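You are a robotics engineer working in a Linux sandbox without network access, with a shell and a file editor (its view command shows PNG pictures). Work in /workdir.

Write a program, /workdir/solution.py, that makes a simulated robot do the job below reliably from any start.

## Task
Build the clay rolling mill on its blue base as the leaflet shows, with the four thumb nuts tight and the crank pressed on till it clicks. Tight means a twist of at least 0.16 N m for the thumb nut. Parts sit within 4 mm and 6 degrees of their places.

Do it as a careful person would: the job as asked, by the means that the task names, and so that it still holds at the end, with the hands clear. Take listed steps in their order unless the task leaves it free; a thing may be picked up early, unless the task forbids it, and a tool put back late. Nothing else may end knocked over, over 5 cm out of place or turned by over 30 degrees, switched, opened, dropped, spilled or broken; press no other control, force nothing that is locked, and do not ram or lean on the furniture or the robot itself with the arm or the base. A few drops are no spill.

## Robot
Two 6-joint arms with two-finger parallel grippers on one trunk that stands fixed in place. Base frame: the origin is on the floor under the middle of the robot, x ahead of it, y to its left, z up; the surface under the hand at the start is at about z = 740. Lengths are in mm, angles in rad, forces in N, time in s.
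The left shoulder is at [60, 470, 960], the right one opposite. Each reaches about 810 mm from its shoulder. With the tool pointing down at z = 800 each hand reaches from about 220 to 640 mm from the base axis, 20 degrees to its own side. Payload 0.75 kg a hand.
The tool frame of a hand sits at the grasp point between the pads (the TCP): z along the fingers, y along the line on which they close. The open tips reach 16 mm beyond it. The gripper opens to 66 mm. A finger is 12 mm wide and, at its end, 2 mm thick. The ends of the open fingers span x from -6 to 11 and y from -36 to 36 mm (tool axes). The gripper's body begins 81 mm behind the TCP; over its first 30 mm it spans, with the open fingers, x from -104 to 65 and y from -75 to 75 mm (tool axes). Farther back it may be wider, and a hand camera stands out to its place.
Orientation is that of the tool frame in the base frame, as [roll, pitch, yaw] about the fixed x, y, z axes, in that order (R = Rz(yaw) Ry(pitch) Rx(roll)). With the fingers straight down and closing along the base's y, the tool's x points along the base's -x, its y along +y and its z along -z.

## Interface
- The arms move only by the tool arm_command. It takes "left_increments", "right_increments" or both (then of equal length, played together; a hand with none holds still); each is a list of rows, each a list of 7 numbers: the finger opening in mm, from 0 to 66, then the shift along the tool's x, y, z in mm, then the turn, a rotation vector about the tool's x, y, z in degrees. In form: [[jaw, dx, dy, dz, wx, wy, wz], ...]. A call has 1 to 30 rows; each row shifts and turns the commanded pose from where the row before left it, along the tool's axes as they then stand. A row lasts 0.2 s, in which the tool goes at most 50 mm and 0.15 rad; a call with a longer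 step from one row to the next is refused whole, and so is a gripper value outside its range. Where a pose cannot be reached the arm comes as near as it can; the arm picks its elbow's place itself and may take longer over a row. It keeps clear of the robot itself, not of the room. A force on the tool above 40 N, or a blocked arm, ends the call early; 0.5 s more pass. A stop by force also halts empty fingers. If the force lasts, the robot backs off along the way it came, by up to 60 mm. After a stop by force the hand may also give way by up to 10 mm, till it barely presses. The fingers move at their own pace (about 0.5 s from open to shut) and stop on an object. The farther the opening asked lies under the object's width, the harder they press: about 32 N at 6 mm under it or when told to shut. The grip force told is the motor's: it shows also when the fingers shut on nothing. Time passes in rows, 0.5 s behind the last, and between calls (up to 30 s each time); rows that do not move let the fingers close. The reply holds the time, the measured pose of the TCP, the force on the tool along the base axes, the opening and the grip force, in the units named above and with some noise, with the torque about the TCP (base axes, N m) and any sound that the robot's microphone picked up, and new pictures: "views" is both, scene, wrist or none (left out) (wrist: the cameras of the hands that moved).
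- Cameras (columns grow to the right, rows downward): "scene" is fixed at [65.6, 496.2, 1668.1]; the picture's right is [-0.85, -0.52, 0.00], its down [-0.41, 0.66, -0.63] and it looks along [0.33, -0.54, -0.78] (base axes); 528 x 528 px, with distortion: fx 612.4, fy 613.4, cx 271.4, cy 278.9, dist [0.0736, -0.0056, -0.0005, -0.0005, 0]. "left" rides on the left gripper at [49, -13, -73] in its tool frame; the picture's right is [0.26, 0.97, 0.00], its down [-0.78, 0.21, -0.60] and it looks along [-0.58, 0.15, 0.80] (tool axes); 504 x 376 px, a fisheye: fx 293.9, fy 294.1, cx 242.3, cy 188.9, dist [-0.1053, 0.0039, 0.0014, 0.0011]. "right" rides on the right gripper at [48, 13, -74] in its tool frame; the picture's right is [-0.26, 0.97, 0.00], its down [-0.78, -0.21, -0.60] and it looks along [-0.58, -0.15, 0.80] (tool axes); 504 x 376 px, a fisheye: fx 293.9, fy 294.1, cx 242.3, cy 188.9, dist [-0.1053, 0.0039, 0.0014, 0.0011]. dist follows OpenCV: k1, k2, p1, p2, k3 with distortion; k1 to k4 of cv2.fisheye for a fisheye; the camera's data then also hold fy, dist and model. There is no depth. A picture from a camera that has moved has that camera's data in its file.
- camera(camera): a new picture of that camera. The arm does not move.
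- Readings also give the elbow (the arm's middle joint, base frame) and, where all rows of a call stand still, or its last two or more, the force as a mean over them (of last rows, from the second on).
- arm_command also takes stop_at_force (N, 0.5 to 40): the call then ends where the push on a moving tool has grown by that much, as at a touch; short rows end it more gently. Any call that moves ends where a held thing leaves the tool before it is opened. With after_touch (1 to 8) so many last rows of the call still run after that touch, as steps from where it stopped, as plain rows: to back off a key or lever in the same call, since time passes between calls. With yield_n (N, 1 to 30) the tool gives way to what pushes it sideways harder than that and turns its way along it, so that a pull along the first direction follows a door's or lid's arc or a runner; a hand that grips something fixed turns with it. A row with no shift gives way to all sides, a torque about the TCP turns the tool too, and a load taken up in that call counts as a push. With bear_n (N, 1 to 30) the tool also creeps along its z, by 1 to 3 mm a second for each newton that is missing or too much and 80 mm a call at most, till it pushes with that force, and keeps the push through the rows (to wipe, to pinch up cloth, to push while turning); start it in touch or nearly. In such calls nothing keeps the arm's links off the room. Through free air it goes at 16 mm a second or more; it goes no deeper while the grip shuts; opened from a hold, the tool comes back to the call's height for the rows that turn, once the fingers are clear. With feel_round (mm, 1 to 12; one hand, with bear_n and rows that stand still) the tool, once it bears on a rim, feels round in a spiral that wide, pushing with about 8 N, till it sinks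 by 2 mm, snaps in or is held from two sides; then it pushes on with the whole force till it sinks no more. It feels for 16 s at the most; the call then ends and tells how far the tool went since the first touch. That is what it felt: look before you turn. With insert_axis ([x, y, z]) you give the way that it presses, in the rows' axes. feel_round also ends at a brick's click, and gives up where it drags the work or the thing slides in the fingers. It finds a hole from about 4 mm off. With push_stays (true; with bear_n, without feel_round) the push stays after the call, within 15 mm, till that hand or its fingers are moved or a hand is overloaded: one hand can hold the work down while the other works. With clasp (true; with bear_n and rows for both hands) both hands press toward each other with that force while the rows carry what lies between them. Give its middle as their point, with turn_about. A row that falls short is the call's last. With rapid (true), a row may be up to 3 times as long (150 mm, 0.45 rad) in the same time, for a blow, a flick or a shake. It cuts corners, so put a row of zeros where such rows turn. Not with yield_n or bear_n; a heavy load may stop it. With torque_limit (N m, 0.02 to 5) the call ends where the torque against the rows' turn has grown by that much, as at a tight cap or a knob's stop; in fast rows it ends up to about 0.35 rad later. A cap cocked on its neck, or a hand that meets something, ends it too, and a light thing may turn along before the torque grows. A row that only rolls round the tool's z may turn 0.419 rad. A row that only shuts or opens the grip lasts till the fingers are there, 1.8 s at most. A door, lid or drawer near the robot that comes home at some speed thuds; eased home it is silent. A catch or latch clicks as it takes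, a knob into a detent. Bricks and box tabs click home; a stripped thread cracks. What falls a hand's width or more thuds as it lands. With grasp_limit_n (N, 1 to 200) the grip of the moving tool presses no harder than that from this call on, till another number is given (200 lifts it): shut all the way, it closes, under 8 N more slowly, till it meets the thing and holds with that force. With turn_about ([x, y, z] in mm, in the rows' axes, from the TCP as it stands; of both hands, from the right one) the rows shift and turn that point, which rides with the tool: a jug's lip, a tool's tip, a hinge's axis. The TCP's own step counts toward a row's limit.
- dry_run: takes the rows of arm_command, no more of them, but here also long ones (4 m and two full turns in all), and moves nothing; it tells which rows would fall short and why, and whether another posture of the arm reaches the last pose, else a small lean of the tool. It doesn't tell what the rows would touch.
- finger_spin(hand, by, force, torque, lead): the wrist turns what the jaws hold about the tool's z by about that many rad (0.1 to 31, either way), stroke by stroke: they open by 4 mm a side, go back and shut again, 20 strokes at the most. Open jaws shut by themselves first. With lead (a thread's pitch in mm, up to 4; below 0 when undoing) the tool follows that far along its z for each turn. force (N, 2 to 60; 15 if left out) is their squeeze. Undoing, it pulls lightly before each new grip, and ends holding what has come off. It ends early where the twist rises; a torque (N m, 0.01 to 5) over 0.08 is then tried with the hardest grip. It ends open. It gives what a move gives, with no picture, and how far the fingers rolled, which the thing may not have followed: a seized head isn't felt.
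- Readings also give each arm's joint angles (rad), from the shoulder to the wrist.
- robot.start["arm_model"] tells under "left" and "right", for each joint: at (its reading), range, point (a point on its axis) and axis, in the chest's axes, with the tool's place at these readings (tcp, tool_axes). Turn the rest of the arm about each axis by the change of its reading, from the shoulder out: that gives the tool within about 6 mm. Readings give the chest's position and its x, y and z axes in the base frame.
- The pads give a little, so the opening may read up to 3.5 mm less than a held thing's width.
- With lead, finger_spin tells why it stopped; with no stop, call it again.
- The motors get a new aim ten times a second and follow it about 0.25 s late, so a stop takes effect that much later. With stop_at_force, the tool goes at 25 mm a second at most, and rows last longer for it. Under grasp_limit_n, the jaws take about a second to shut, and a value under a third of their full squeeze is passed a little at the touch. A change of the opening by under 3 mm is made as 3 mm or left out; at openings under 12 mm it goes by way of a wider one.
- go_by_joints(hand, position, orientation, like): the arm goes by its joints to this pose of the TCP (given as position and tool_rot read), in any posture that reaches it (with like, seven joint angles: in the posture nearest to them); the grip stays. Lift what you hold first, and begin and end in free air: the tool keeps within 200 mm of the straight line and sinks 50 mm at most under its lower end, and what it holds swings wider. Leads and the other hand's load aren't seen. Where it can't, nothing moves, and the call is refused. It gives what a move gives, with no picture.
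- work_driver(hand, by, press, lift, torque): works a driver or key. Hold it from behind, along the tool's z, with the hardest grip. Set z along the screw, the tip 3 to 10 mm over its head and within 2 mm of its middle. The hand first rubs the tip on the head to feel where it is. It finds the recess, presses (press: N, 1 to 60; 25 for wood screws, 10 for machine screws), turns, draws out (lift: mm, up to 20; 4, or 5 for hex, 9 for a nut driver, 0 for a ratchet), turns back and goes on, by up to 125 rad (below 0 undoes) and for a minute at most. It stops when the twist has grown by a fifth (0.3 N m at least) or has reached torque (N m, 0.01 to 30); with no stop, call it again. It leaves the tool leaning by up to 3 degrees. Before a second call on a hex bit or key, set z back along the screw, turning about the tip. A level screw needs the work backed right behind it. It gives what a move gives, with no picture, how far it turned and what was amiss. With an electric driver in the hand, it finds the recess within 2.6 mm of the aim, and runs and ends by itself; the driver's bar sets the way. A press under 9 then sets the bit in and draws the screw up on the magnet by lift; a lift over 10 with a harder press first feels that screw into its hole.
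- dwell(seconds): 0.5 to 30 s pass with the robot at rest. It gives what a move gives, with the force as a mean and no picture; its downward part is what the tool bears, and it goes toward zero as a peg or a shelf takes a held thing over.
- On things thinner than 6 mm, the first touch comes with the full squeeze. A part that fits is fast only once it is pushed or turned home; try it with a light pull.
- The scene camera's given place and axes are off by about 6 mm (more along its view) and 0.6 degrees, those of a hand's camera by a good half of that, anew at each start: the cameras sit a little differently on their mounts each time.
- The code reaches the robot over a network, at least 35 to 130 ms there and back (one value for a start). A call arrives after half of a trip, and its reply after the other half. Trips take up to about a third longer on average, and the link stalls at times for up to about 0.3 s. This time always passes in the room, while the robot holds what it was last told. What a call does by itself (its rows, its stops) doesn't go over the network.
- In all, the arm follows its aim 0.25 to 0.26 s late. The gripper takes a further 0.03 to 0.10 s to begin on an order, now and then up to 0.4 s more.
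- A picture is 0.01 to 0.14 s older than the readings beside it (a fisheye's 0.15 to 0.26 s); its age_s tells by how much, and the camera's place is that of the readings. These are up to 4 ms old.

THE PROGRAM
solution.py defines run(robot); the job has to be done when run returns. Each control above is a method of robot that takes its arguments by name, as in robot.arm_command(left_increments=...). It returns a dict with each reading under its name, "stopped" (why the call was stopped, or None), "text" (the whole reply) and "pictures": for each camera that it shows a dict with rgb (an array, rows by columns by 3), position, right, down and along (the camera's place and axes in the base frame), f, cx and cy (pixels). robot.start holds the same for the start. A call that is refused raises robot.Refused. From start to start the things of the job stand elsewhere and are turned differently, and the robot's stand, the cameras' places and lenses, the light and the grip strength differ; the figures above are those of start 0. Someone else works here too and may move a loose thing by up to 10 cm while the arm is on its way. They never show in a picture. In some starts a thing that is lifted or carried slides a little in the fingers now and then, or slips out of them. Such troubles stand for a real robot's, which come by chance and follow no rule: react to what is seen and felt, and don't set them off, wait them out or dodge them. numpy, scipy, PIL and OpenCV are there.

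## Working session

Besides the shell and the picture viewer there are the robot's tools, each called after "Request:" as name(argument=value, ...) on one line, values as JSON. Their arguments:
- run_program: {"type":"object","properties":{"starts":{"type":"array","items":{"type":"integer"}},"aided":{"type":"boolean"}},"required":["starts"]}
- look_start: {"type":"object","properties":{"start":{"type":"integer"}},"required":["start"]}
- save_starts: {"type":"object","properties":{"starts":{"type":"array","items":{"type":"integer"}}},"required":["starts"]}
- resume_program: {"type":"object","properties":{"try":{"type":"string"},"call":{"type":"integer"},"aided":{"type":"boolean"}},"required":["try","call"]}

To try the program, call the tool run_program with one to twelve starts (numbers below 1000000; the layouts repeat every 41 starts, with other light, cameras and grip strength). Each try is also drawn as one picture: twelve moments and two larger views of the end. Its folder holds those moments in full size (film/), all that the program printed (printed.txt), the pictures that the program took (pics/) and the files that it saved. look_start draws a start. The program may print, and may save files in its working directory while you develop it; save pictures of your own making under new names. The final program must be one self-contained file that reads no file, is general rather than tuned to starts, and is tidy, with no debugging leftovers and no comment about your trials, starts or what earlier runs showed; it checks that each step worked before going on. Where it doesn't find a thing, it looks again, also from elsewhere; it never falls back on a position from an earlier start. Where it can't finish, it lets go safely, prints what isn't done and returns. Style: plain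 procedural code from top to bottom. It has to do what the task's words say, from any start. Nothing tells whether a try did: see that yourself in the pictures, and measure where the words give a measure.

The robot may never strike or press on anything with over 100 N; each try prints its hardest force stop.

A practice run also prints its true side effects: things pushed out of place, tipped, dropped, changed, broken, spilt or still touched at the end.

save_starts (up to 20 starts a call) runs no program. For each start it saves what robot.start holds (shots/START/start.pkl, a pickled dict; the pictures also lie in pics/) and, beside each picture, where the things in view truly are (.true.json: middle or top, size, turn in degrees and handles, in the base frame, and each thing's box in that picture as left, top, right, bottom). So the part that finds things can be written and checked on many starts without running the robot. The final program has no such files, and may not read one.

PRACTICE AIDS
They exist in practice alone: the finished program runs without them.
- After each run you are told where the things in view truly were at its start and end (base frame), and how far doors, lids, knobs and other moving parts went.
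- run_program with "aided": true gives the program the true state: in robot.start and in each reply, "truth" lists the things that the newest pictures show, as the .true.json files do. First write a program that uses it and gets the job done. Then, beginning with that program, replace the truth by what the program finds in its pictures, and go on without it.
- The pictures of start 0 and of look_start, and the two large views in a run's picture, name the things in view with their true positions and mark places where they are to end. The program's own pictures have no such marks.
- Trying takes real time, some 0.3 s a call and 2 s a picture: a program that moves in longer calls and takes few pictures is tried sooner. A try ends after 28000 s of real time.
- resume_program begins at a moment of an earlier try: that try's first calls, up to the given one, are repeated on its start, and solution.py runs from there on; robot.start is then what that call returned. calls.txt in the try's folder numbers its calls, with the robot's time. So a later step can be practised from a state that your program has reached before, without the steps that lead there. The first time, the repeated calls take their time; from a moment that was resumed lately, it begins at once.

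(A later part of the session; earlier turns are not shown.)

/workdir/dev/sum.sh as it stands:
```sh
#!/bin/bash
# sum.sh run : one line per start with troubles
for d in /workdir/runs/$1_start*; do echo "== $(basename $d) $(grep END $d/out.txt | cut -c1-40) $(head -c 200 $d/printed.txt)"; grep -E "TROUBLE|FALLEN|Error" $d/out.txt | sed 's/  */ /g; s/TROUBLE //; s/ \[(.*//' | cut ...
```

Request:
run_program(starts=[124,134,135,136,137,138,139,140,141,142,143,144], aided=true)

```text
start 124: the program ran to its end; ended at 1565 s after 1041 calls; force stops 0; side effects: none; picture: runs/067_start124/film.png
truly, at the start (base frame, mm): bearing block middle [376.0, 93.0, 755.0], turned -92.0 degrees; bearing block middle [652.0, -79.0, 755.0], turned -22.0 degrees; spacer block middle [530.0, 401.0, 758.0], turned 12.0 degrees; spacer block middle [659.0, -212.0, 758.0], turned -5.0 degrees; cap block middle [417.0, 220.0, 755.0], turned -53.0 degrees; cap block middle [356.0, -81.0, 755.0], turned -161.0 degrees; idle roller middle [536.0, 244.0, 762.0], turned 165.0 degrees; drive roller middle [601.0, 216.0, 762.0], turned 164.0 degrees; feed board middle [556.0, -144.0, 775.0], turned 2.0 degrees; feed board middle [581.0, -321.0, 775.0], turned 108.0 degrees; thumb nut middle [440.0, -247.0, 749.0], turned 66.0 degrees; thumb nut middle [393.0, 28.0, 749.0], turned 160.0 degrees; thumb nut middle [434.0, -122.0, 749.0], turned -6.0 degrees; thumb nut middle [532.0, -229.0, 749.0], turned 8.0 degrees; hand crank middle [447.0, -399.0, 751.0], turned 21.0 degrees; rolling mill base middle [520.0, 0.0, 803.0], turned -90.0 degrees
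truly, at the end (base frame, mm): bearing block middle [386.0, 86.0, 771.0], turned -90.0 degrees; bearing block middle [385.0, -47.0, 771.0], turned -90.0 degrees; spacer block middle [387.0, 87.0, 804.0], turned 90.0 degrees; spacer block middle [386.0, -47.0, 804.0], turned -90.0 degrees; cap block middle [387.0, 87.0, 838.0], turned -90.0 degrees; cap block middle [386.0, -46.0, 838.0], turned 89.0 degrees; idle roller middle [386.0, 19.0, 785.0], turned 0.0 degrees; drive roller middle [386.0, 12.0, 822.0], turned 180.0 degrees; feed board middle [431.0, 20.0, 782.0], turned 90.0 degrees; feed board middle [341.0, 20.0, 782.0], turned -90.0 degrees; thumb nut middle [359.0, -46.0, 862.0], turned 31.0 degrees; thumb nut middle [359.0, 86.0, 862.0], turned 180.0 degrees; thumb nut middle [413.0, 86.0, 862.0], turned 110.0 degrees; thumb nut middle [413.0, -46.0, 862.0], turned 9.0 degrees; hand crank middle [384.0, -87.0, 800.0], turned 179.0 degrees; square window wall middle [395.0, -602.0, 778.0], turned 0.0 degrees

start 134: the program ran to its end; ended at 1447 s after 1011 calls; force stops 0; side effects: none; picture: runs/067_start134/film.png
truly, at the start (base frame, mm): bearing block middle [392.0, 216.0, 755.0], turned -91.0 degrees; bearing block middle [329.0, -172.0, 755.0], turned -105.0 degrees; spacer block middle [586.0, 106.0, 758.0], turned -3.0 degrees; spacer block middle [447.0, -226.0, 758.0], turned 138.0 degrees; cap block middle [354.0, 306.0, 755.0], turned 51.0 degrees; cap block middle [427.0, -151.0, 755.0], turned -80.0 degrees; idle roller middle [494.0, 310.0, 762.0], turned 166.0 degrees; drive roller middle [559.0, 283.0, 762.0], turned 165.0 degrees; feed board middle [546.0, -130.0, 775.0], turned -155.0 degrees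; feed board middle [583.0, -283.0, 775.0], turned -169.0 degrees; thumb nut middle [352.0, -12.0, 749.0], turned 50.0 degrees; thumb nut middle [352.0, 149.0, 749.0], turned -81.0 degrees; thumb nut middle [303.0, 102.0, 749.0], turned -166.0 degrees; thumb nut middle [329.0, -273.0, 749.0], turned 59.0 degrees; hand crank middle [450.0, -346.0, 751.0], turned -23.0 degrees; rolling mill base middle [470.0, 50.0, 803.0], turned -90.0 degrees
truly, at the end (base frame, mm): bearing block middle [335.0, 25.0, 771.0], turned -91.0 degrees; bearing block middle [332.0, -108.0, 771.0], turned -92.0 degrees; spacer block middle [336.0, 26.0, 804.0], turned 88.0 degrees; spacer block middle [332.0, -108.0, 804.0], turned 88.0 degrees; cap block middle [336.0, 26.0, 838.0], turned 88.0 degrees; cap block middle [332.0, -108.0, 838.0], turned -92.0 degrees; idle roller middle [334.0, -42.0, 785.0], turned -2.0 degrees; drive roller middle [334.0, -49.0, 822.0], turned 178.0 degrees; feed board middle [379.0, -42.0, 782.0], turned -91.0 degrees; feed board middle [289.0, -40.0, 782.0], turned -91.0 degrees; thumb nut middle [305.0, -106.0, 862.0], turned 12.0 degrees; thumb nut middle [309.0, 26.0, 862.0], turned -115.0 degrees; thumb nut middle [363.0, 24.0, 862.0], turned 173.0 degrees; thumb nut middle [359.0, -108.0, 862.0], turned 41.0 degrees; hand crank middle [328.0, -148.0, 800.0], turned 178.0 degrees; square window wall middle [345.0, -552.0, 778.0], turned 0.0 degrees

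start 135: the program ran to its end; ended at 1489 s after 1005 calls; force stops 1, the hardest at 40 N; side effects: none; picture: runs/067_start135/film.png
truly, at the start (base frame, mm): bearing block middle [615.0, 297.0, 755.0], turned -9.0 degrees; bearing block middle [341.0, -204.0, 755.0], turned -58.0 degrees; spacer block middle [328.0, 114.0, 758.0], turned 90.0 degrees; spacer block middle [477.0, -305.0, 758.0], turned -21.0 degrees; cap block middle [312.0, 216.0, 755.0], turned 91.0 degrees; cap block middle [306.0, -103.0, 755.0], turned 151.0 degrees; idle roller middle [461.0, 265.0, 762.0], turned -179.0 degrees; drive roller middle [531.0, 255.0, 762.0], turned 179.0 degrees; feed board middle [572.0, -117.0, 775.0], turned 133.0 degrees; feed board middle [628.0, -265.0, 775.0], turned 125.0 degrees; thumb nut middle [331.0, 374.0, 749.0], turned 134.0 degrees; thumb nut middle [323.0, 166.0, 749.0], turned 55.0 degrees; thumb nut middle [381.0, -126.0, 749.0], turned -24.0 degrees; thumb nut middle [298.0, -289.0, 749.0], turned 101.0 degrees; hand crank middle [392.0, -336.0, 751.0], turned 23.0 degrees; rolling mill base middle [470.0, 50.0, 803.0], turned -90.0 degrees
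truly, at the end (base frame, mm): bearing block middle [334.0, 104.0, 771.0], turned 91.0 degrees; bearing block middle [336.0, -29.0, 771.0], turned -89.0 degrees; spacer block middle [335.0, 104.0, 804.0], turned 91.0 degrees; spacer block middle [336.0, -29.0, 804.0], turned -90.0 degrees; cap block middle [335.0, 104.0, 838.0], turned 91.0 degrees; cap block middle [337.0, -29.0, 838.0], turned 90.0 degrees; idle roller middle [335.0, 36.0, 785.0], turned 1.0 degrees; drive roller middle [335.0, 30.0, 822.0], turned -179.0 degrees; feed board middle [380.0, 38.0, 782.0], turned 90.0 degrees; feed board middle [290.0, 38.0, 782.0], turned -89.0 degrees; thumb nut middle [361.0, 104.0, 862.0], turned 86.0 degrees; thumb nut middle [307.0, 103.0, 862.0], turned -71.0 degrees; thumb nut middle [363.0, -28.0, 862.0], turned -24.0 degrees; thumb nut middle [309.0, -29.0, 862.0], turned 50.0 degrees; hand crank middle [334.0, -70.0, 800.0], turned -179.0 degrees; square window wall middle [345.0, -552.0, 778.0], turned 0.0 degrees

start 136: the program ran to its end; ended at 1598 s after 1010 calls; force stops 0; side effects: none; picture: runs/067_start136/film.png
truly, at the start (base frame, mm): bearing block middle [350.0, 108.0, 755.0], turned -4.0 degrees; bearing block middle [674.0, -251.0, 755.0], turned 123.0 degrees; spacer block middle [368.0, 217.0, 758.0], turned -147.0 degrees; spacer block middle [462.0, -114.0, 758.0], turned -85.0 degrees; cap block middle [322.0, 344.0, 755.0], turned -74.0 degrees; cap block middle [592.0, 43.0, 755.0], turned -138.0 degrees; idle roller middle [458.0, 284.0, 762.0], turned -174.0 degrees; drive roller middle [529.0, 280.0, 762.0], turned -175.0 degrees; feed board middle [331.0, -119.0, 775.0], turned 146.0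 degrees; feed board middle [461.0, -214.0, 775.0], turned -92.0 degrees; thumb nut middle [545.0, -109.0, 749.0], turned -92.0 degrees; thumb nut middle [317.0, 29.0, 749.0], turned -91.0 degrees; thumb nut middle [607.0, 236.0, 749.0], turned -47.0 degrees; thumb nut middle [321.0, -253.0, 749.0], turned 86.0 degrees; hand crank middle [426.0, -345.0, 751.0], turned -7.0 degrees; roller rest middle [493.0, 287.0, 746.0], turned -85.0 degrees
truly, at the end (base frame, mm): bearing block middle [335.0, 87.0, 771.0], turned 90.0 degrees; bearing block middle [335.0, -46.0, 771.0], turned 90.0 degrees; spacer block middle [335.0, 87.0, 804.0], turned -90.0 degrees; spacer block middle [336.0, -46.0, 804.0], turned -90.0 degrees; cap block middle [335.0, 87.0, 838.0], turned -90.0 degrees; cap block middle [336.0, -46.0, 838.0], turned -90.0 degrees; idle roller middle [335.0, 21.0, 785.0], turned -180.0 degrees; drive roller middle [335.0, 13.0, 822.0], turned -179.0 degrees; feed board middle [380.0, 21.0, 782.0], turned 90.0 degrees; feed board middle [290.0, 21.0, 782.0], turned -89.0 degrees; thumb nut middle [363.0, -45.0, 862.0], turned -154.0 degrees; thumb nut middle [307.0, 86.0, 862.0], turned -116.0 degrees; thumb nut middle [361.0, 87.0, 862.0], turned -72.0 degrees; thumb nut middle [309.0, -46.0, 862.0], turned 91.0 degrees; hand crank middle [331.0, -87.0, 801.0], turned -179.0 degrees; square window wall middle [345.0, -552.0, 778.0], turned 0.0 degrees

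start 137: the program ran to its end; ended at 1494 s after 997 calls; force stops 0; side effects: none; picture: runs/067_start137/film.png
truly, at the start (base frame, mm): bearing block middle [307.0, 294.0, 755.0], turned 164.0 degrees; bearing block middle [306.0, -123.0, 755.0], turned 172.0 degrees; spacer block middle [335.0, 192.0, 758.0], turned -125.0 degrees; spacer block middle [361.0, -272.0, 758.0], turned -96.0 degrees; cap block middle [407.0, 298.0, 755.0], turned 175.0 degrees; cap block middle [590.0, -178.0, 755.0], turned -157.0 degrees; idle roller middle [513.0, 216.0, 762.0], turned 152.0 degrees; drive roller middle [570.0, 174.0, 762.0], turned 150.0 degrees; feed board middle [609.0, -407.0, 775.0], turned 171.0 degrees; feed board middle [486.0, -278.0, 775.0], turned -115.0 degrees; thumb nut middle [389.0, 93.0, 749.0], turned -143.0 degrees; thumb nut middle [350.0, -17.0, 749.0], turned 29.0 degrees; thumb nut middle [526.0, -175.0, 749.0], turned 49.0 degrees; thumb nut middle [342.0, -196.0, 749.0], turned 17.0 degrees; hand crank middle [477.0, -431.0, 751.0], turned 16.0 degrees; rolling mill base middle [470.0, -50.0, 803.0], turned -90.0 degrees
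truly, at the end (base frame, mm): bearing block middle [337.0, 46.0, 771.0], turned -90.0 degrees; bearing block middle [336.0, -87.0, 771.0], turned 90.0 degrees; spacer block middle [337.0, 47.0, 804.0], turned -90.0 degrees; spacer block middle [336.0, -87.0, 804.0], turned -90.0 degrees; cap block middle [336.0, 47.0, 838.0], turned -90.0 degrees; cap block middle [337.0, -87.0, 838.0], turned 90.0 degrees; idle roller middle [337.0, -21.0, 785.0], turned 180.0 degrees; drive roller middle [336.0, -28.0, 823.0], turned 180.0 degrees; feed board middle [292.0, -21.0, 782.0], turned -90.0 degrees; feed board middle [382.0, -20.0, 782.0], turned -90.0 degrees; thumb nut middle [310.0, 46.0, 862.0], turned -149.0 degrees; thumb nut middle [364.0, 46.0, 862.0], turned 24.0 degrees; thumb nut middle [364.0, -86.0, 862.0], turned 40.0 degrees; thumb nut middle [310.0, -86.0, 862.0], turned -31.0 degrees; hand crank middle [331.0, -127.0, 801.0], turned 180.0 degrees; painted chiminea middle [450.0, 480.0, 753.0], turned -90.0 degrees

start 138: the program ran to its end; ended at 1598 s after 1080 calls; force stops 0; side effects: none; picture: runs/067_start138/film.png
truly, at the start (base frame, mm): bearing block middle [506.0, 388.0, 755.0], turned -143.0 degrees; bearing block middle [376.0, -176.0, 755.0], turned -92.0 degrees; spacer block middle [441.0, 238.0, 758.0], turned 106.0 degrees; spacer block middle [425.0, -305.0, 758.0], turned -92.0 degrees; cap block middle [676.0, 122.0, 755.0], turned 4.0 degrees; cap block middle [369.0, -42.0, 755.0], turned 118.0 degrees; idle roller middle [540.0, 239.0, 762.0], turned -172.0 degrees; drive roller middle [610.0, 238.0, 762.0], turned -173.0 degrees; feed board middle [653.0, -211.0, 775.0], turned -107.0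 degrees; feed board middle [616.0, -372.0, 775.0], turned 65.0 degrees; thumb nut middle [374.0, 28.0, 749.0], turned 82.0 degrees; thumb nut middle [533.0, -283.0, 749.0], turned 163.0 degrees; thumb nut middle [482.0, -132.0, 749.0], turned -52.0 degrees; thumb nut middle [450.0, -196.0, 749.0], turned 55.0 degrees; hand crank middle [435.0, -407.0, 751.0], turned -9.0 degrees; rolling mill base middle [520.0, 0.0, 803.0], turned -90.0 degrees
truly, at the end (base frame, mm): bearing block middle [385.0, 47.0, 771.0], turned -89.0 degrees; bearing block middle [386.0, -86.0, 771.0], turned -90.0 degrees; spacer block middle [384.0, 48.0, 804.0], turned 90.0 degrees; spacer block middle [385.0, -86.0, 804.0], turned -90.0 degrees; cap block middle [385.0, 48.0, 838.0], turned 90.0 degrees; cap block middle [386.0, -86.0, 838.0], turned 90.0 degrees; idle roller middle [385.0, -20.0, 785.0], turned 1.0 degrees; drive roller middle [385.0, -27.0, 822.0], turned 0.0 degrees; feed board middle [430.0, -18.0, 782.0], turned -89.0 degrees; feed board middle [341.0, -19.0, 782.0], turned 91.0 degrees; thumb nut middle [358.0, 47.0, 862.0], turned 46.0 degrees; thumb nut middle [359.0, -85.0, 862.0], turned 132.0 degrees; thumb nut middle [412.0, 47.0, 862.0], turned -15.0 degrees; thumb nut middle [413.0, -85.0, 862.0], turned 34.0 degrees; hand crank middle [381.0, -126.0, 800.0], turned -180.0 degrees; square window wall middle [395.0, -602.0, 778.0], turned 0.0 degrees

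start 139: the program ran to its end; ended at 1572 s after 1015 calls; force stops 0; side effects: none; picture: runs/067_start139/film.png
truly, at the start (base frame, mm): bearing block middle [313.0, 100.0, 755.0], turned -106.0 degrees; bearing block middle [373.0, -116.0, 755.0], turned -154.0 degrees; spacer block middle [310.0, 265.0, 758.0], turned 59.0 degrees; spacer block middle [449.0, -207.0, 758.0], turned 159.0 degrees; cap block middle [461.0, 406.0, 755.0], turned -93.0 degrees; cap block middle [337.0, -345.0, 755.0], turned 178.0 degrees; idle roller middle [432.0, 255.0, 762.0], turned -179.0 degrees; drive roller middle [502.0, 246.0, 762.0], turned 180.0 degrees; feed board middle [344.0, -213.0, 775.0], turned 172.0 degrees; feed board middle [684.0, -165.0, 775.0], turned -26.0 degrees; thumb nut middle [319.0, 397.0, 749.0], turned 90.0 degrees; thumb nut middle [304.0, -138.0, 749.0], turned 99.0 degrees; thumb nut middle [290.0, 28.0, 749.0], turned -67.0 degrees; thumb nut middle [563.0, -78.0, 749.0], turned -177.0 degrees; hand crank middle [513.0, -330.0, 751.0], turned 25.0 degrees; roller rest middle [466.0, 255.0, 746.0], turned -90.0 degrees
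truly, at the end (base frame, mm): bearing block middle [336.0, 93.0, 771.0], turned -90.0 degrees; bearing block middle [336.0, -40.0, 771.0], turned -90.0 degrees; spacer block middle [335.0, 93.0, 804.0], turned 90.0 degrees; spacer block middle [336.0, -40.0, 804.0], turned 90.0 degrees; cap block middle [336.0, 94.0, 838.0], turned -90.0 degrees; cap block middle [336.0, -40.0, 838.0], turned 90.0 degrees; idle roller middle [336.0, 28.0, 785.0], turned -180.0 degrees; drive roller middle [336.0, 19.0, 822.0], turned -180.0 degrees; feed board middle [290.0, 27.0, 782.0], turned 90.0 degrees; feed board middle [380.0, 27.0, 782.0], turned -90.0 degrees; thumb nut middle [362.0, 93.0, 862.0], turned 53.0 degrees; thumb nut middle [362.0, -39.0, 862.0], turned -111.0 degrees; thumb nut middle [308.0, 93.0, 862.0], turned -4.0 degrees; thumb nut middle [308.0, -39.0, 862.0], turned -139.0 degrees; hand crank middle [329.0, -80.0, 801.0], turned -180.0 degrees; square window wall middle [345.0, -552.0, 778.0], turned 0.0 degrees

start 140: the program ran to its end; ended at 1548 s after 1043 calls; force stops 0; side effects: none; picture: runs/067_start140/film.png
truly, at the start (base frame, mm): bearing block middle [357.0, 224.0, 755.0], turned -84.0 degrees; bearing block middle [323.0, -216.0, 755.0], turned -135.0 degrees; spacer block middle [355.0, 339.0, 758.0], turned -26.0 degrees; spacer block middle [496.0, -304.0, 758.0], turned -20.0 degrees; cap block middle [554.0, 428.0, 755.0], turned 157.0 degrees; cap block middle [338.0, -129.0, 755.0], turned 102.0 degrees; idle roller middle [452.0, 272.0, 762.0], turned 176.0 degrees; drive roller middle [521.0, 256.0, 762.0], turned 175.0 degrees; feed board middle [452.0, -120.0, 775.0], turned -177.0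 degrees; feed board middle [602.0, -188.0, 775.0], turned -115.0 degrees; thumb nut middle [591.0, 222.0, 749.0], turned -1.0 degrees; thumb nut middle [612.0, -1.0, 749.0], turned 98.0 degrees; thumb nut middle [559.0, -89.0, 749.0], turned 48.0 degrees; thumb nut middle [350.0, -15.0, 749.0], turned -101.0 degrees; hand crank middle [377.0, -329.0, 751.0], turned -28.0 degrees; rolling mill base middle [470.0, 50.0, 803.0], turned -90.0 degrees
truly, at the end (base frame, mm): bearing block middle [336.0, 90.0, 771.0], turned -89.0 degrees; bearing block middle [337.0, -43.0, 771.0], turned -89.0 degrees; spacer block middle [336.0, 90.0, 804.0], turned -89.0 degrees; spacer block middle [338.0, -43.0, 804.0], turned -89.0 degrees; cap block middle [336.0, 90.0, 838.0], turned 91.0 degrees; cap block middle [338.0, -43.0, 838.0], turned 90.0 degrees; idle roller middle [337.0, 22.0, 785.0], turned -179.0 degrees; drive roller middle [337.0, 15.0, 822.0], turned -179.0 degrees; feed board middle [382.0, 24.0, 782.0], turned -89.0 degrees; feed board middle [292.0, 23.0, 782.0], turned -89.0 degrees; thumb nut middle [363.0, 89.0, 862.0], turned -26.0 degrees; thumb nut middle [309.0, 89.0, 862.0], turned -2.0 degrees; thumb nut middle [364.0, -43.0, 862.0], turned 75.0 degrees; thumb nut middle [310.0, -43.0, 862.0], turned -119.0 degrees; hand crank middle [333.0, -84.0, 801.0], turned -179.0 degrees; square window wall middle [345.0, -552.0, 778.0], turned 0.0 degrees

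start 141: the program ran to its end; ended at 1620 s after 1064 calls; force stops 0; side effects: none; picture: runs/067_start141/film.png
truly, at the start (base frame, mm): bearing block middle [328.0, 110.0, 755.0], turned 44.0 degrees; bearing block middle [352.0, -156.0, 755.0], turned -88.0 degrees; spacer block middle [362.0, 263.0, 758.0], turned -36.0 degrees; spacer block middle [393.0, -227.0, 758.0], turned -16.0 degrees; cap block middle [427.0, 409.0, 755.0], turned -111.0 degrees; cap block middle [589.0, -341.0, 755.0], turned -35.0 degrees; idle roller middle [514.0, 267.0, 762.0], turned -161.0 degrees; drive roller middle [584.0, 279.0, 762.0], turned -162.0 degrees; feed board middle [592.0, -126.0, 775.0], turned 28.0 degrees; feed board middle [529.0, -229.0, 775.0], turned 2.0 degrees; thumb nut middle [468.0, -76.0, 749.0], turned -31.0 degrees; thumb nut middle [473.0, -136.0, 749.0], turned 133.0 degrees; thumb nut middle [299.0, -61.0, 749.0], turned -39.0 degrees; thumb nut middle [629.0, 29.0, 749.0], turned 80.0 degrees; hand crank middle [432.0, -323.0, 751.0], turned 21.0 degrees; rolling mill base middle [470.0, 50.0, 803.0], turned -90.0 degrees
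truly, at the end (base frame, mm): bearing block middle [339.0, 96.0, 771.0], turned 90.0 degrees; bearing block middle [339.0, -37.0, 771.0], turned -90.0 degrees; spacer block middle [339.0, 96.0, 804.0], turned -90.0 degrees; spacer block middle [339.0, -37.0, 804.0], turned -90.0 degrees; cap block middle [339.0, 96.0, 838.0], turned -90.0 degrees; cap block middle [339.0, -36.0, 838.0], turned -90.0 degrees; idle roller middle [339.0, 29.0, 785.0], turned -180.0 degrees; drive roller middle [339.0, 22.0, 822.0], turned -180.0 degrees; feed board middle [293.0, 29.0, 782.0], turned -90.0 degrees; feed board middle [383.0, 30.0, 782.0], turned 90.0 degrees; thumb nut middle [365.0, -37.0, 862.0], turned -28.0 degrees; thumb nut middle [311.0, -37.0, 862.0], turned 140.0 degrees; thumb nut middle [365.0, 95.0, 862.0], turned -24.0 degrees; thumb nut middle [311.0, 95.0, 862.0], turned 2.0 degrees; hand crank middle [336.0, -78.0, 800.0], turned -180.0 degrees; square window wall middle [345.0, -552.0, 778.0], turned 0.0 degrees

start 142: the program ran to its end; ended at 1487 s after 1022 calls; force stops 0; side effects: none; picture: runs/067_start142/film.png
truly, at the start (base frame, mm): bearing block middle [605.0, 147.0, 755.0], turned 6.0 degrees; bearing block middle [327.0, -82.0, 755.0], turned 128.0 degrees; spacer block middle [374.0, 220.0, 758.0], turned 116.0 degrees; spacer block middle [318.0, -232.0, 758.0], turned 106.0 degrees; cap block middle [333.0, 315.0, 755.0], turned -46.0 degrees; cap block middle [429.0, -238.0, 755.0], turned 91.0 degrees; idle roller middle [467.0, 286.0, 762.0], turned -169.0 degrees; drive roller middle [537.0, 289.0, 762.0], turned -170.0 degrees; feed board middle [581.0, -127.0, 775.0], turned 65.0 degrees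; feed board middle [674.0, -267.0, 775.0], turned 106.0 degrees; thumb nut middle [511.0, 437.0, 749.0], turned -151.0 degrees; thumb nut middle [353.0, 70.0, 749.0], turned -124.0 degrees; thumb nut middle [311.0, 8.0, 749.0], turned -71.0 degrees; thumb nut middle [329.0, -329.0, 749.0], turned -164.0 degrees; hand crank middle [519.0, -354.0, 751.0], turned 6.0 degrees; rolling mill base middle [470.0, 50.0, 803.0], turned -90.0 degrees
truly, at the end (base frame, mm): bearing block middle [334.0, 91.0, 771.0], turned 91.0 degrees; bearing block middle [338.0, -42.0, 771.0], turned 92.0 degrees; spacer block middle [334.0, 90.0, 804.0], turned 91.0 degrees; spacer block middle [338.0, -43.0, 804.0], turned 91.0 degrees; cap block middle [334.0, 90.0, 838.0], turned -89.0 degrees; cap block middle [338.0, -43.0, 838.0], turned 91.0 degrees; idle roller middle [336.0, 24.0, 785.0], turned 2.0 degrees; drive roller middle [336.0, 15.0, 823.0], turned -179.0 degrees; feed board middle [380.0, 25.0, 782.0], turned 91.0 degrees; feed board middle [291.0, 23.0, 782.0], turned 91.0 degrees; thumb nut middle [361.0, 90.0, 862.0], turned 135.0 degrees; thumb nut middle [307.0, 89.0, 862.0], turned -110.0 degrees; thumb nut middle [364.0, -42.0, 862.0], turned -134.0 degrees; thumb nut middle [310.0, -43.0, 862.0], turned -145.0 degrees; hand crank middle [334.0, -84.0, 800.0], turned -179.0 degrees; square window wall middle [345.0, -552.0, 778.0], turned 0.0 degrees

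start 143: the program ran to its end; ended at 1486 s after 976 calls; force stops 0; side effects: none; picture: runs/067_start143/film.png
truly, at the start (base frame, mm): bearing block middle [380.0, -94.0, 755.0], turned -37.0 degrees; bearing block middle [298.0, -94.0, 755.0], turned 169.0 degrees; spacer block middle [581.0, 361.0, 758.0], turned -6.0 degrees; spacer block middle [383.0, -222.0, 758.0], turned -112.0 degrees; cap block middle [376.0, 248.0, 755.0], turned 8.0 degrees; cap block middle [318.0, -350.0, 755.0], turned 3.0 degrees; idle roller middle [445.0, 267.0, 762.0], turned 176.0 degrees; drive roller middle [514.0, 251.0, 762.0], turned 175.0 degrees; feed board middle [472.0, -134.0, 775.0], turned 98.0 degrees; feed board middle [506.0, -292.0, 775.0], turned -127.0 degrees; thumb nut middle [597.0, 50.0, 749.0], turned 159.0 degrees; thumb nut middle [316.0, 315.0, 749.0], turned -76.0 degrees; thumb nut middle [589.0, -171.0, 749.0], turned 52.0 degrees; thumb nut middle [580.0, 159.0, 749.0], turned -44.0 degrees; hand crank middle [395.0, -305.0, 751.0], turned -29.0 degrees; rolling mill base middle [470.0, 50.0, 803.0], turned -90.0 degrees
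truly, at the end (base frame, mm): bearing block middle [333.0, -13.0, 771.0], turned -90.0 degrees; spacer block middle [332.0, 119.0, 804.0], turned 90.0 degrees; spacer block middle [334.0, -14.0, 804.0], turned -89.0 degrees; cap block middle [332.0, 120.0, 838.0], turned 91.0 degrees; cap block middle [334.0, -14.0, 838.0], turned -89.0 degrees; idle roller middle [333.0, 52.0, 785.0], turned -179.0 degrees; drive roller middle [333.0, 45.0, 822.0], turned -179.0 degrees; feed board middle [377.0, 54.0, 782.0], turned 91.0 degrees; feed board middle [287.0, 52.0, 782.0], turned -89.0 degrees; thumb nut middle [360.0, -12.0, 862.0], turned 131.0 degrees; thumb nut middle [358.0, 120.0, 862.0], turned -112.0 degrees; thumb nut middle [306.0, -13.0, 862.0], turned 49.0 degrees; thumb nut middle [304.0, 119.0, 862.0], turned -114.0 degrees; hand crank middle [330.0, -55.0, 800.0], turned -179.0 degrees; square window wall middle [345.0, -552.0, 778.0], turned 0.0 degrees; door wall middle [345.0, -594.0, 778.0], turned 0.0 degrees

start 144: the program ran to its end; ended at 962 s after 480 calls; force stops 4, the hardest at 40 N; side effects: sr low1 on the floor; picture: runs/067_start144/film.png
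truly, at the start (base frame, mm): bearing block middle [313.0, 253.0, 755.0], turned 142.0 degrees; bearing block middle [315.0, -97.0, 755.0], turned -59.0 degrees; spacer block middle [496.0, 541.0, 758.0], turned -71.0 degrees; spacer block middle [425.0, -87.0, 758.0], turned 173.0 degrees; cap block middle [363.0, 358.0, 755.0], turned -173.0 degrees; cap block middle [473.0, 26.0, 755.0], turned 95.0 degrees; idle roller middle [446.0, 378.0, 762.0], turned 174.0 degrees; drive roller middle [514.0, 360.0, 762.0], turned 173.0 degrees; feed board middle [610.0, 68.0, 775.0], turned -92.0 degrees; feed board middle [598.0, -134.0, 775.0], turned 73.0 degrees; thumb nut middle [622.0, 366.0, 749.0], turned -117.0 degrees; thumb nut middle [524.0, -62.0, 749.0], turned 157.0 degrees; thumb nut middle [621.0, 249.0, 749.0], turned 125.0 degrees; thumb nut middle [611.0, 183.0, 749.0], turned 98.0 degrees; hand crank middle [364.0, -198.0, 751.0], turned -17.0 degrees; roller rest middle [480.0, 374.0, 746.0], turned -97.0 degrees
truly, at the end (base frame, mm): bearing block middle [331.0, 113.0, 771.0], turned -86.0 degrees; bearing block middle [350.0, -332.0, 15.0], turned -104.0 degrees; spacer block middle [496.0, 541.0, 758.0], turned -71.0 degrees; spacer block middle [478.0, -151.0, 758.0], turned 120.0 degrees; cap block middle [363.0, 358.0, 755.0], turned -173.0 degrees; cap block middle [473.0, 26.0, 755.0], turned 95.0 degrees; idle roller middle [446.0, 378.0, 762.0], turned 174.0 degrees; drive roller middle [514.0, 360.0, 762.0], turned 173.0 degrees; feed board middle [610.0, 68.0, 775.0], turned -92.0 degrees; feed board middle [598.0, -134.0, 775.0], turned 73.0 degrees; thumb nut middle [622.0, 366.0, 749.0], turned -117.0 degrees; thumb nut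 middle [524.0, -62.0, 749.0], turned 157.0 degrees; thumb nut middle [621.0, 249.0, 749.0], turned 125.0 degrees; thumb nut middle [380.0, -114.0, 749.0], turned 118.0 degrees; hand crank middle [364.0, -198.0, 751.0], turned -17.0 degrees; square window wall middle [345.0, -452.0, 778.0], turned 0.0 degrees
Stopped: no bearing block is in sight. Not fitted: bearing block, idle roller, feed board, feed board, spacer, spacer, drive roller, cap, cap, thumb nut, thumb nut, thumb nut, thumb nut, crank
```

```bash
cd /workdir && dev/sum.sh 067 130 10 | cut -c1-420; grep -v -E "CHECKP|settle|look [lr]|grip|feed " runs/067_start144/out.txt | cut -c1-190 | sed -n '1,60p'
```

```text
== 067_start124 [1041] END clock 1565 real 1127 

== 067_start134 [1011] END clock 1447 real 1030 

== 067_start135 [1005] END clock 1489 real 1115 
[ 475] FALLEN thumb nut [ 385. -123. 749.] thumb nut#171@[ 385. -123. 740.]up[-0. 0. 1.]v0.0;
== 067_start136 [1010] END clock 1598 real 1128 
[ 111] the bearing block is not where it was;[ 120] FALLEN bearing block [379. 421. 755.] None;[ 464] FALLEN thumb nut [ 322. -253. 749.] thumb nut#197@[ 322. -253. 740.]up[0. 0. 1.]v0.0;
== 067_start137 [ 997] END clock 1494 real 1122 

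== 067_start138 [1080] END clock 1598 real 1140 
[ 291] the feed board is not where it was;[ 300] FALLEN feed board [ 670. -339. 775.] feed board#249@[ 669. -339. 740.]up[0. 0. 1.]v0.0;[ 435] the drive roller slipped out of the fingers;[ 449] FALLEN drive roller [537. 100. 757.] drive roller#263@[536. 110. 756.]up[0. 0. 1.]v1.7;[ 558] the thumb nut slipped out of the fingers;[ 570] FALLEN thumb nut [424. 141. 749.] thumb nut#285@[424. 141. 740.]up[ 0. -0. 1.]v0.0;
== 067_start139 [1015] END clock 1572 real 1131 
[ 147] the bearing block is not where it was;[ 156] FALLEN bearing block [ 378. -111. 755.] bearing block#154@[ 416. -121. 740.]up[-0. -0. 1.]v2.8;
== 067_start140 [1043] END clock 1548 real 1089 
[ 767] the thumb nut slipped out of the fingers;[ 779] FALLEN thumb nut [ 483. -139. 749.] thumb nut#141@[ 484. -139. 740.]up[ 0. -0. 1.]v0.0;
== 067_start141 [1064] END clock 1620 real 1116 
[ 221] the feed board is not where it was;[ 272] FALLEN feed board [579. -40. 755.] feed board#204@[598. -71. 749.]up[-0.9 -0. 0.3]v0.0;[ 672] the thumb nut slipped out of the fingers;[ 684] FALLEN thumb nut [512. 124. 749.] thumb nut#227@[511. 124. 740.]up[0. 0. 1.]v0.0;
== 067_start142 [1022] END clock 1487 real 1057 

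== 067_start143 [ 976] END clock 1486 real 1114 

== 067_start144 [ 480] END clock 962 real 859 Stopped: no bearing block is in sight. Not fitted: bearing block, idle roller, feed board, feed board, spacer, spacer, drive roller, cap, cap, thumb nut, thumb nut, thumb nut, thumb nut, crank
[ 164] the bearing block is not where it was;[ 173] FALLEN bearing block [359. 441. 755.] bearing block#217@[359. 440. 740.]up[0. 0. 1.]v3.6;[ 226] the bearing block slipped out of the fingers;[ 242] FALLEN bearing block [305. -9. 755.] None;[ 255] FALLEN bearing block [595. 28. 755.] None;[ 266] FALLEN bearing block [ 584. -125. 755.] None;[ 280] FALLEN bearing block [ 572. -161. 755.] None;[ 297] FALLEN bearing blo
[  41] fill_seat seat:bearing block[ 0.  66.2 16. ]
[  41]   bring_base_near
[  41]     move_part move(bearing block#101@[319. 250. 740.] c3.3 to [360. 440. 740.])
[  41]       take bearing block#101@[319. 250. 740.] way(left c0.4 lean0 at[ 0.  0. 26.] jaw34)
[  52]       set_down left [360. 440. 740.]
[  62] fill_seat seat:bearing block[ 0.  66.2 16. ]
[  62]   bring_base_near
[  62]     move_part move(thumb nut#103@[617. 174. 740.] c9.7 to [ 380. -120.  740.])
[  62]       take thumb nut#103@[617. 174. 740.] way(left c0.9 lean38 at[-4.   0.  22.7] jaw39)
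[  78]       set_down left [ 380. -120.  740.]
[  89] fill_seat seat:bearing block[ 0.  66.2 16. ]
[  89]   bring_base_near
[  89]     move_part move(spacer#113@[426. -94. 740.] c1.2 to [ 480. -160.  740.])
[  89]       take spacer#113@[426. -94. 740.] way(right c0.2 lean0 at[ 0.  0. 33.] jaw34)
[ 105]       set_down right [ 480. -160.  740.]
[ 114] fill_seat seat:bearing block[ 0.  66.2 16. ]
[ 114]   bring_base_near
[ 114]     draw_base [[474.8 143.9 740. ] [337.  143.9 740. ] [337.  30. 740.]]
[ 131]       !! arm_command stopped: stopped in row 4 (right hand): the force on the tool passed its limit at 40 N (the reading | stops so far: 1, the hardest at 40 N
[ 134]       !! arm_command stopped: stopped in row 4 (right hand): the force on the tool passed its limit at 40 N (the reading | stops so far: 2, the hardest at 40 N
[ 140]       !! arm_command stopped: stopped in row 4 (right hand): the force on the tool passed its limit at 40 N (the reading | stops so far: 3, the hardest at 40 N
[ 143]       !! arm_command stopped: stopped in row 5 (right hand): the force on the tool passed its limit at 40 N (the reading | stops so far: 4, the hardest at 40 N
[ 159] fill_seat seat:bearing block[ 0.  66.2 16. ]
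[ 159]   bring_base_near
[ 159]   take bearing block#101@[359. 441. 740.] way(left c2.3 lean0 at[ 0.  0. 31.] jaw34)
[ 164]     TROUBLE the bearing block is not where it was
[ 164] fill_seat seat:bearing block[ 0.  66.2 16. ]
[ 164]   bring_base_near
[ 164]   examine  [358.7 440.6 755.4]
[ 173]     FALLEN bearing block [359. 441. 755.] bearing block#217@[359. 440. 740.]up[0. 0. 1.]v3.6 [(9.9, 10, 0), (9.9, 10, 0), (9.9, -9, 0), (9.9, -9, 0)]
[ 173]   take bearing block#217@[359. 440. 740.]up[0. 0. 1.]v3.6 way(left c2.3 lean0 at[ 0.  0. 31.] jaw34)
[ 185]     fit_part left seat:bearing block[ 0.  66.2 16. ]
[ 201]       lower_part left seat:bearing block[ 0.  66.2 16. ] 96.0
[ 209]   SEATED bearing block seen True [-0.4  0.7  0.2  0.4 -0.8 -0.4]
[ 209] fill_seat seat:bearing block[  0.  -66.2  16. ]
[ 209]   take bearing block#100@[ 316. -102.  740.] way(right c2.3 lean0 at[ 0.  0. 31.] jaw34)
[ 223]     fit_part right seat:bearing block[  0.  -66.2  16. ]
[ 225]       !! arm_command stopped: stopped in row 9 (right hand): the held thing left the tool; the commanded pose is now the | heard: thud / stops so far: 4, the hardest at 40 N
[ 226]       FORGET bearing block#100@[338. -40. 885.]
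[ 226]       TROUBLE the bearing block slipped out of the fingers
[ 226] fill_seat seat:bearing block[  0.  -66.2  16. ]
[ 229]   examine  [305.4  -9.3 755. ]
[ 242]     FALLEN bearing block [305.  -9. 755.] None [(2.6, 9, 0), (2.3, 3, 1), (0.0, 10, 0), (0.0, 10, 0)]
[ 242]   examine  [595.2  28.3 755. ]
[ 255]     FALLEN bearing block [595.  28. 755.] None [(2.1, 0, 1), (2.1, -1, 1), (1.7, 0, 0), (0.0, 10, 0)]
[ 255]   examine  [ 584.  -124.7  755. ]
[ 266]     FALLEN bearing block [ 584. -125.  755.] None [(0.0, 10, 0), (0.0, 9, 1), (0.0, 9, 1), (0.0, 9, 1)]
[ 271]   examine  [ 572.1 -160.5  755. ]
[ 280]     FALLEN bearing block [ 572. -161.  755.] None [(2.0, 0, 0), (0.0, 10, 0), (0.0, 9, 1), (0.0, 9, 1)]
[ 286]   examine  [296.3  20.4 755. ]
[ 297]     FALLEN bearing block [296.  20. 755.] None [(2.4, -9, 0), (2.2, -9, 1), (0.0, 10, 0), (0.0, 9, 1)]
[ 297]   examine  [310.3 -20.4 755. ]
[ 308]     FALLEN bearing block [310. -20. 755.] None [(2.7, 0, 0), (2.6, 0, 1), (0.0, 10, 0), (0.0, 9, 1)]
[ 308]   examine  [600.9  20.8 755. ]
[ 323]     FALLEN bearing block [601.  21. 755.] None [(1.8, 0, 0), (1.8, 0, 0), (1.8, 0, 0), (1.7, -9, 1)]
[ 323]   examine  [ 582.7 -123.9  755. ]
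[ 336]     FALLEN bearing block [ 583. -124.  755.] None [(0.0, 10, 0), (0.0, 10, 0), (0.0, 9, 1), (0.0, 9, 1)]
[ 341]   examine  [ 571.7 -161.2  755. ]
[ 350]     FALLEN bearing block [ 572. -161.  755.] None [(0.0, 10, 0), (0.0, 10, 0), (0.0, 9, 1), (0.0, 9, 1)]
[ 358]   examine  [259.4  70.3 755. ]
```

View /workdir/runs/067_start144/film.png

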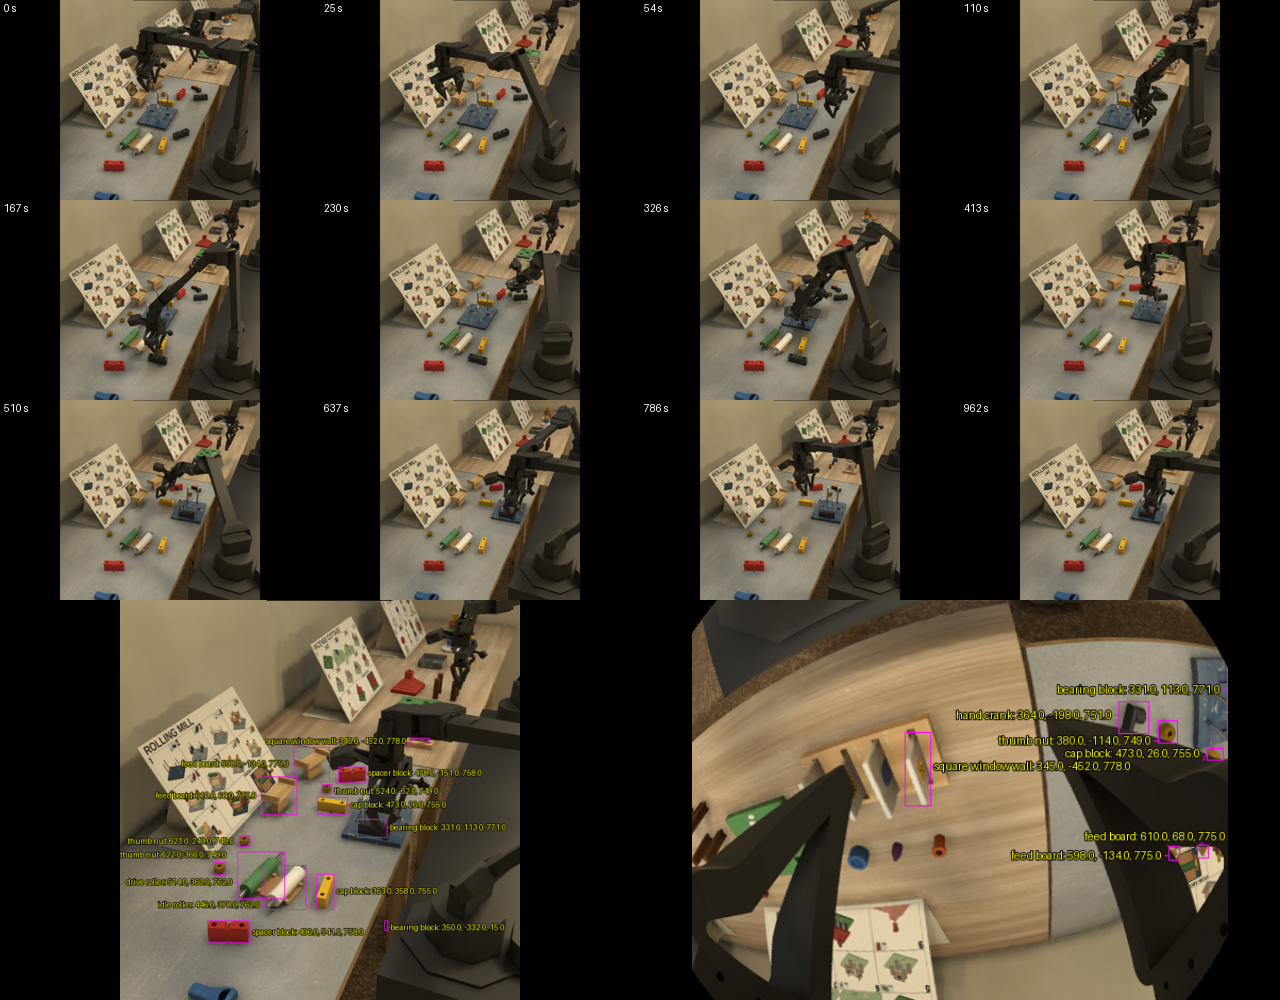

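```bash
cd /workdir && awk -F'[][]' '$2+0>=150 && $2+0<=300' runs/067_start141/out.txt | grep -v -E "CHECKP|settle|grip|  feed \[" | cut -c1-175 | head -48; ls runs/067_start141/v0{15,16,17,18,19,20,21,22,23}*.jpg | xargs -n1 basename | tr '\n' ' '
```

```text
[ 152]     look r gap33.5 bas70:1.0/1.0/s1.3 spa102:1.0/0.9/s1.4 bea95:1.0/1.0/s3.8 thu97:1.0/1.0/s0.9
[ 154]     look r gap33.5 bas70:0.9/0.9/s0.8 spa102:0.9/1.0/s1.4 bea95:1.0/0.9/s1.8 thu97:1.0/0.9/s0.9
[ 160]     look r gap19.1 bas70:0.9/0.9/s0.4 spa102:1.0/1.0/s1.0 bea95:1.0/0.9/s0.8 HELD  [-0.4  0.2 30.1]
[ 160]     fit_part right seat:bearing block[  0.  -66.2  16. ]
[ 163]       look r gap19.1 bas70:1.0/0.9/s1.9 bea95:1.0/1.0/s0.8 HELD  [-0.5  0.1 30.2]
[ 165]       look r gap19.1 bas70:1.0/0.9/s1.1 bea95:1.0/1.0/s0.3 HELD  [-0.5  0.1 30.2]
[ 168]       lower_part right seat:bearing block[  0.  -66.2  16. ] 96.0
[ 177]       look r gap32.4 bas70:1.0/0.9/s1.9 bea74:1.0/0.9/s1.1 bea95:1.0/1.0/s1.8
[ 177]   SEATED bearing block seen True [-0.2 -0.5 -0.  -0.9  0.3  0. ]
[ 177] fill_seat seat:idle roller[ 0.  0. 46.]
[ 177]   take idle roller#79@[509. 269. 762.] way(left c1.3 lean0 at[ 0.  0. 12.] jaw46)
[ 182]     look l gap46.4 dri78:0.9/1.0/s1.5 idl79:1.0/0.9/s2.1 spa72:1.0/1.0/s1.8 thu75:1.0/1.0/s1.1
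[ 184]     look l gap46.4 dri78:0.9/0.9/s1.9 idl79:1.0/1.0/s1.7
[ 191]     look l gap31.2 dri78:0.8/0.9/s2.1 thu75:1.0/1.0/s0.4 idl79:0.9/1.0/s0.3 HELD  [-0.   0.  11.2]
[ 191]     fit_part left seat:idle roller[ 0.  0. 46.]
[ 194]       look l gap31.2 bas70:1.0/1.0/s1.7 idl79:0.9/1.0/s0.3 bea74:0.9/1.0/s1.1 bea95:1.0/1.0/s1.0 HELD  [-0.  -0.  11.2]
[ 201]       look l gap31.2 bas70:0.9/1.0/s1.3 idl79:0.9/1.0/s0.1 bea74:1.0/0.9/s1.2 bea95:1.0/1.0/s0.5 HELD  [-0.  -0.  11.2]
[ 210]       lower_part left seat:idle roller[ 0.  0. 46.] 2
[ 216]       look l gap44.1 bas70:0.9/1.0/s0.9 idl79:1.0/1.0/s2.9 bea74:1.0/1.0/s2.3 bea95:0.9/1.0/s2.5
[ 216]   SEATED idle roller seen True [ 0.7 -1.1  0.7  0.8 -0.   0. ]
[ 216] fill_seat seat:feed board[45.  0.  8.]
[ 216]   take feed board#77@[ 589. -126.  740.] way(right c4.0 lean10 at[  0.  -48.2  70. ] jaw66)
[ 221]     look r gap65.9 fee92:1.0/1.0/s1.3 thu96:1.0/0.9/s1.1
[ 221]     TROUBLE the feed board is not where it was
[ 221] fill_seat seat:feed board[45.  0.  8.]
[ 221]   take feed board#92@[ 527. -229.  740.] way(right c3.6 lean10 at[  0.  -48.2  70. ] jaw66)
[ 224]     look r gap65.9 fee92:1.0/1.0/s1.0 cra103:1.0/1.0/s0.9 thu97:1.0/1.0/s0.6
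[ 226]     look r gap65.9 fee92:1.0/1.0/s1.8 cra103:1.0/0.9/s1.9 thu96:1.0/1.0/s1.1 thu97:1.0/1.0/s1.1
[ 233]     look r gap51.5 cra103:1.0/0.9/s1.5 thu96:1.0/1.0/s1.1 thu97:1.0/1.0/s1.2 fee92:1.0/1.0/s1.1 HELD  [-34.3  -0.4  76.6]
[ 233]     fit_part right seat:feed board[45.  0.  8.]
[ 236]       look r gap51.5 bas70:0.8/0.8/s1.7 thu96:1.0/1.0/s1.2 idl79:0.9/0.8/s1.5 fee92:1.0/0.9/s0.9 bea95:1.0/1.0/s2.5 HELD  [-34.3  -0.3  76.5]
[ 238]       look r gap51.5 bas70:0.8/0.8/s1.6 thu96:1.0/1.0/s0.5 idl79:0.8/0.8/s1.9 fee92:1.0/1.0/s0.8 bea95:1.0/1.0/s1.8 HELD  [-34.2  -0.3  76.5]
[ 251]       look r gap51.5 bas70:0.8/0.9/s1.3 thu96:1.0/1.0/s0.5 idl79:0.7/0.8/s0.8 fee92:1.0/1.0/s0.9 bea95:1.0/1.0/s1.6 HELD  [-33.8  -0.3  76.5]
[ 251]       lower_part right seat:feed board[45.  0.  8.] 0
[ 256]       look r gap58.5 bas70:0.9/0.8/s1.6 thu96:1.0/1.0/s0.5 idl79:0.9/0.8/s3.1 fee92:1.0/1.0/s0.8 bea95:1.0/1.0/s1.6
[ 256]   SEATED feed board seen True [ 0.1 -0.2 -0.5  0.1  0.4 -0.1]
[ 256] fill_seat seat:feed board[-45.   0.   8.]
[ 259]   look r gap65.9 
[ 259]   examine  [579.3 -40.2 755. ]
[ 262]     look r gap65.9 bas70:0.8/0.8/s1.6 thu96:1.0/0.9/s0.9
[ 267]     look l gap65.9 thu96:1.0/1.0/s0.8 thu76:1.0/1.0/s1.0
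[ 272]     look r gap65.9 thu96:1.0/1.0/s0.8 thu97:1.0/1.0/s0.5
[ 272]     FALLEN feed board [579. -40. 755.] feed board#204@[598. -71. 749.]up[-0.9 -0.   0.3]v0.0 [(11.4, 3, 0), (11.4, 3, 0), (11.4, 3, 0), (11.0, 3, 1)]
[ 272]   move_part move(feed board#204@[598. -71. 749.]up[-0.9 -0.   0.3]v0.0 c5.3 to [520. 140. 740.])
[ 272]     take feed board#204@[598. -71. 749.]up[-0.9 -0.   0.3]v0.0 way(left c2.1 lean60 at[-20.2  48.2  73.6] jaw21.7)
[ 277]       look l gap22.2 fee204:1.0/1.0/s1.8 thu76:0.9/1.0/s0.6 thu96:1.0/1.0/s1.6
[ 279]       look l gap22.2 fee204:1.0/1.0/s1.9 thu76:0.7/0.9/s0.8 thu96:0.8/1.0/s1.8 thu97:0.8/1.0/s1.5
[ 288]       look l gap7.0 thu76:0.7/0.9/s0.7 thu96:0.9/1.0/s2.7 thu97:0.8/1.0/s1.9 fee204:1.0/1.0/s1.4 HELD  [ 3.5 47.5 75.1]
v0152.jpg v0154.jpg v0160.jpg v0163.jpg v0165.jpg v0177.jpg v0182.jpg v0184.jpg v0191.jpg v0194.jpg v0201.jpg v0216.jpg v0221.jpg v0224.jpg v0226.jpg v0233.jpg v0236.jpg v0238.jpg 
```

```bash
cd /workdir && python3 - <<'E'
import pickle,cv2,numpy as np
tr=pickle.load(open('/workdir/runs/067_start141/trace.pkl','rb'))
for c,n,kw,r in tr:
    if 216<=c<=222: print(c,n,r['rows'],r['clock'],'L',r['left_position'],'R',r['right_position'],r['right_contact_force'],r.get('heard'),r['stopped'])
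ims=[cv2.resize(cv2.imread(f'/workdir/runs/067_start141/v0{k}.jpg'),(504,376)) for k in (221,224,259)]
cv2.imwrite('/workdir/dev/m.jpg',np.hstack(ims),[1,80])
E
```

```text
216 arm_command {'left_increments': 1} 366.7 L [333.3, 21.2, 852.8] R [229.8, -393.8, 993.7] [1.7, 1.1, 0.0] None None
217 go_by_joints {} 368.0 L [333.3, 20.9, 853.3] R [229.7, -393.8, 993.8] [1.8, 0.7, 1.4] None None
218 arm_command {'left_increments': 19} 372.6 L [237.2, 393.3, 996.6] R [229.7, -393.8, 993.8] [1.9, 0.5, -0.7] None None
219 go_by_joints {} 373.4 L [236.8, 393.5, 996.3] R [229.5, -393.7, 993.9] [2.6, 1.2, -0.2] None None
220 arm_command {'right_increments': 19} 378.0 L [236.2, 394.2, 995.7] R [538.9, -153.4, 872.9] [5.0, 4.0, 6.9] None None
221 arm_command {'right_increments': 1} 378.8 L [236.1, 394.2, 995.6] R [538.8, -153.2, 872.2] [4.3, 2.4, 5.9] None None
222 go_by_joints {} 380.1 L [236.0, 394.3, 995.5] R [538.9, -153.6, 871.9] [-2.7, -2.6, -3.0] None None
```

View /workdir/dev/m.jpg

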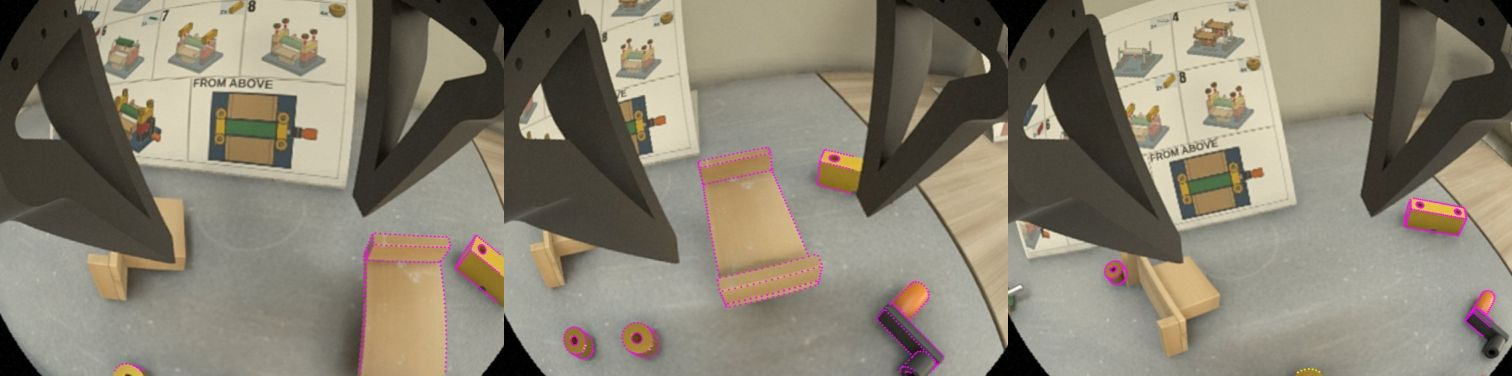

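```bash
cd /workdir && cp -r dev/src dev/src_067 && cat dev/src/[a-y]*.py > solution.py && python3 -m py_compile solution.py && cp solution.py dev/final_c.py && wc -l solution.py && awk 'length>120' solution.py | wc -l; grep -c -E "RESUME|DEV|pickle|truth" solution.py
```

```text
2500 solution.py
0
0
```

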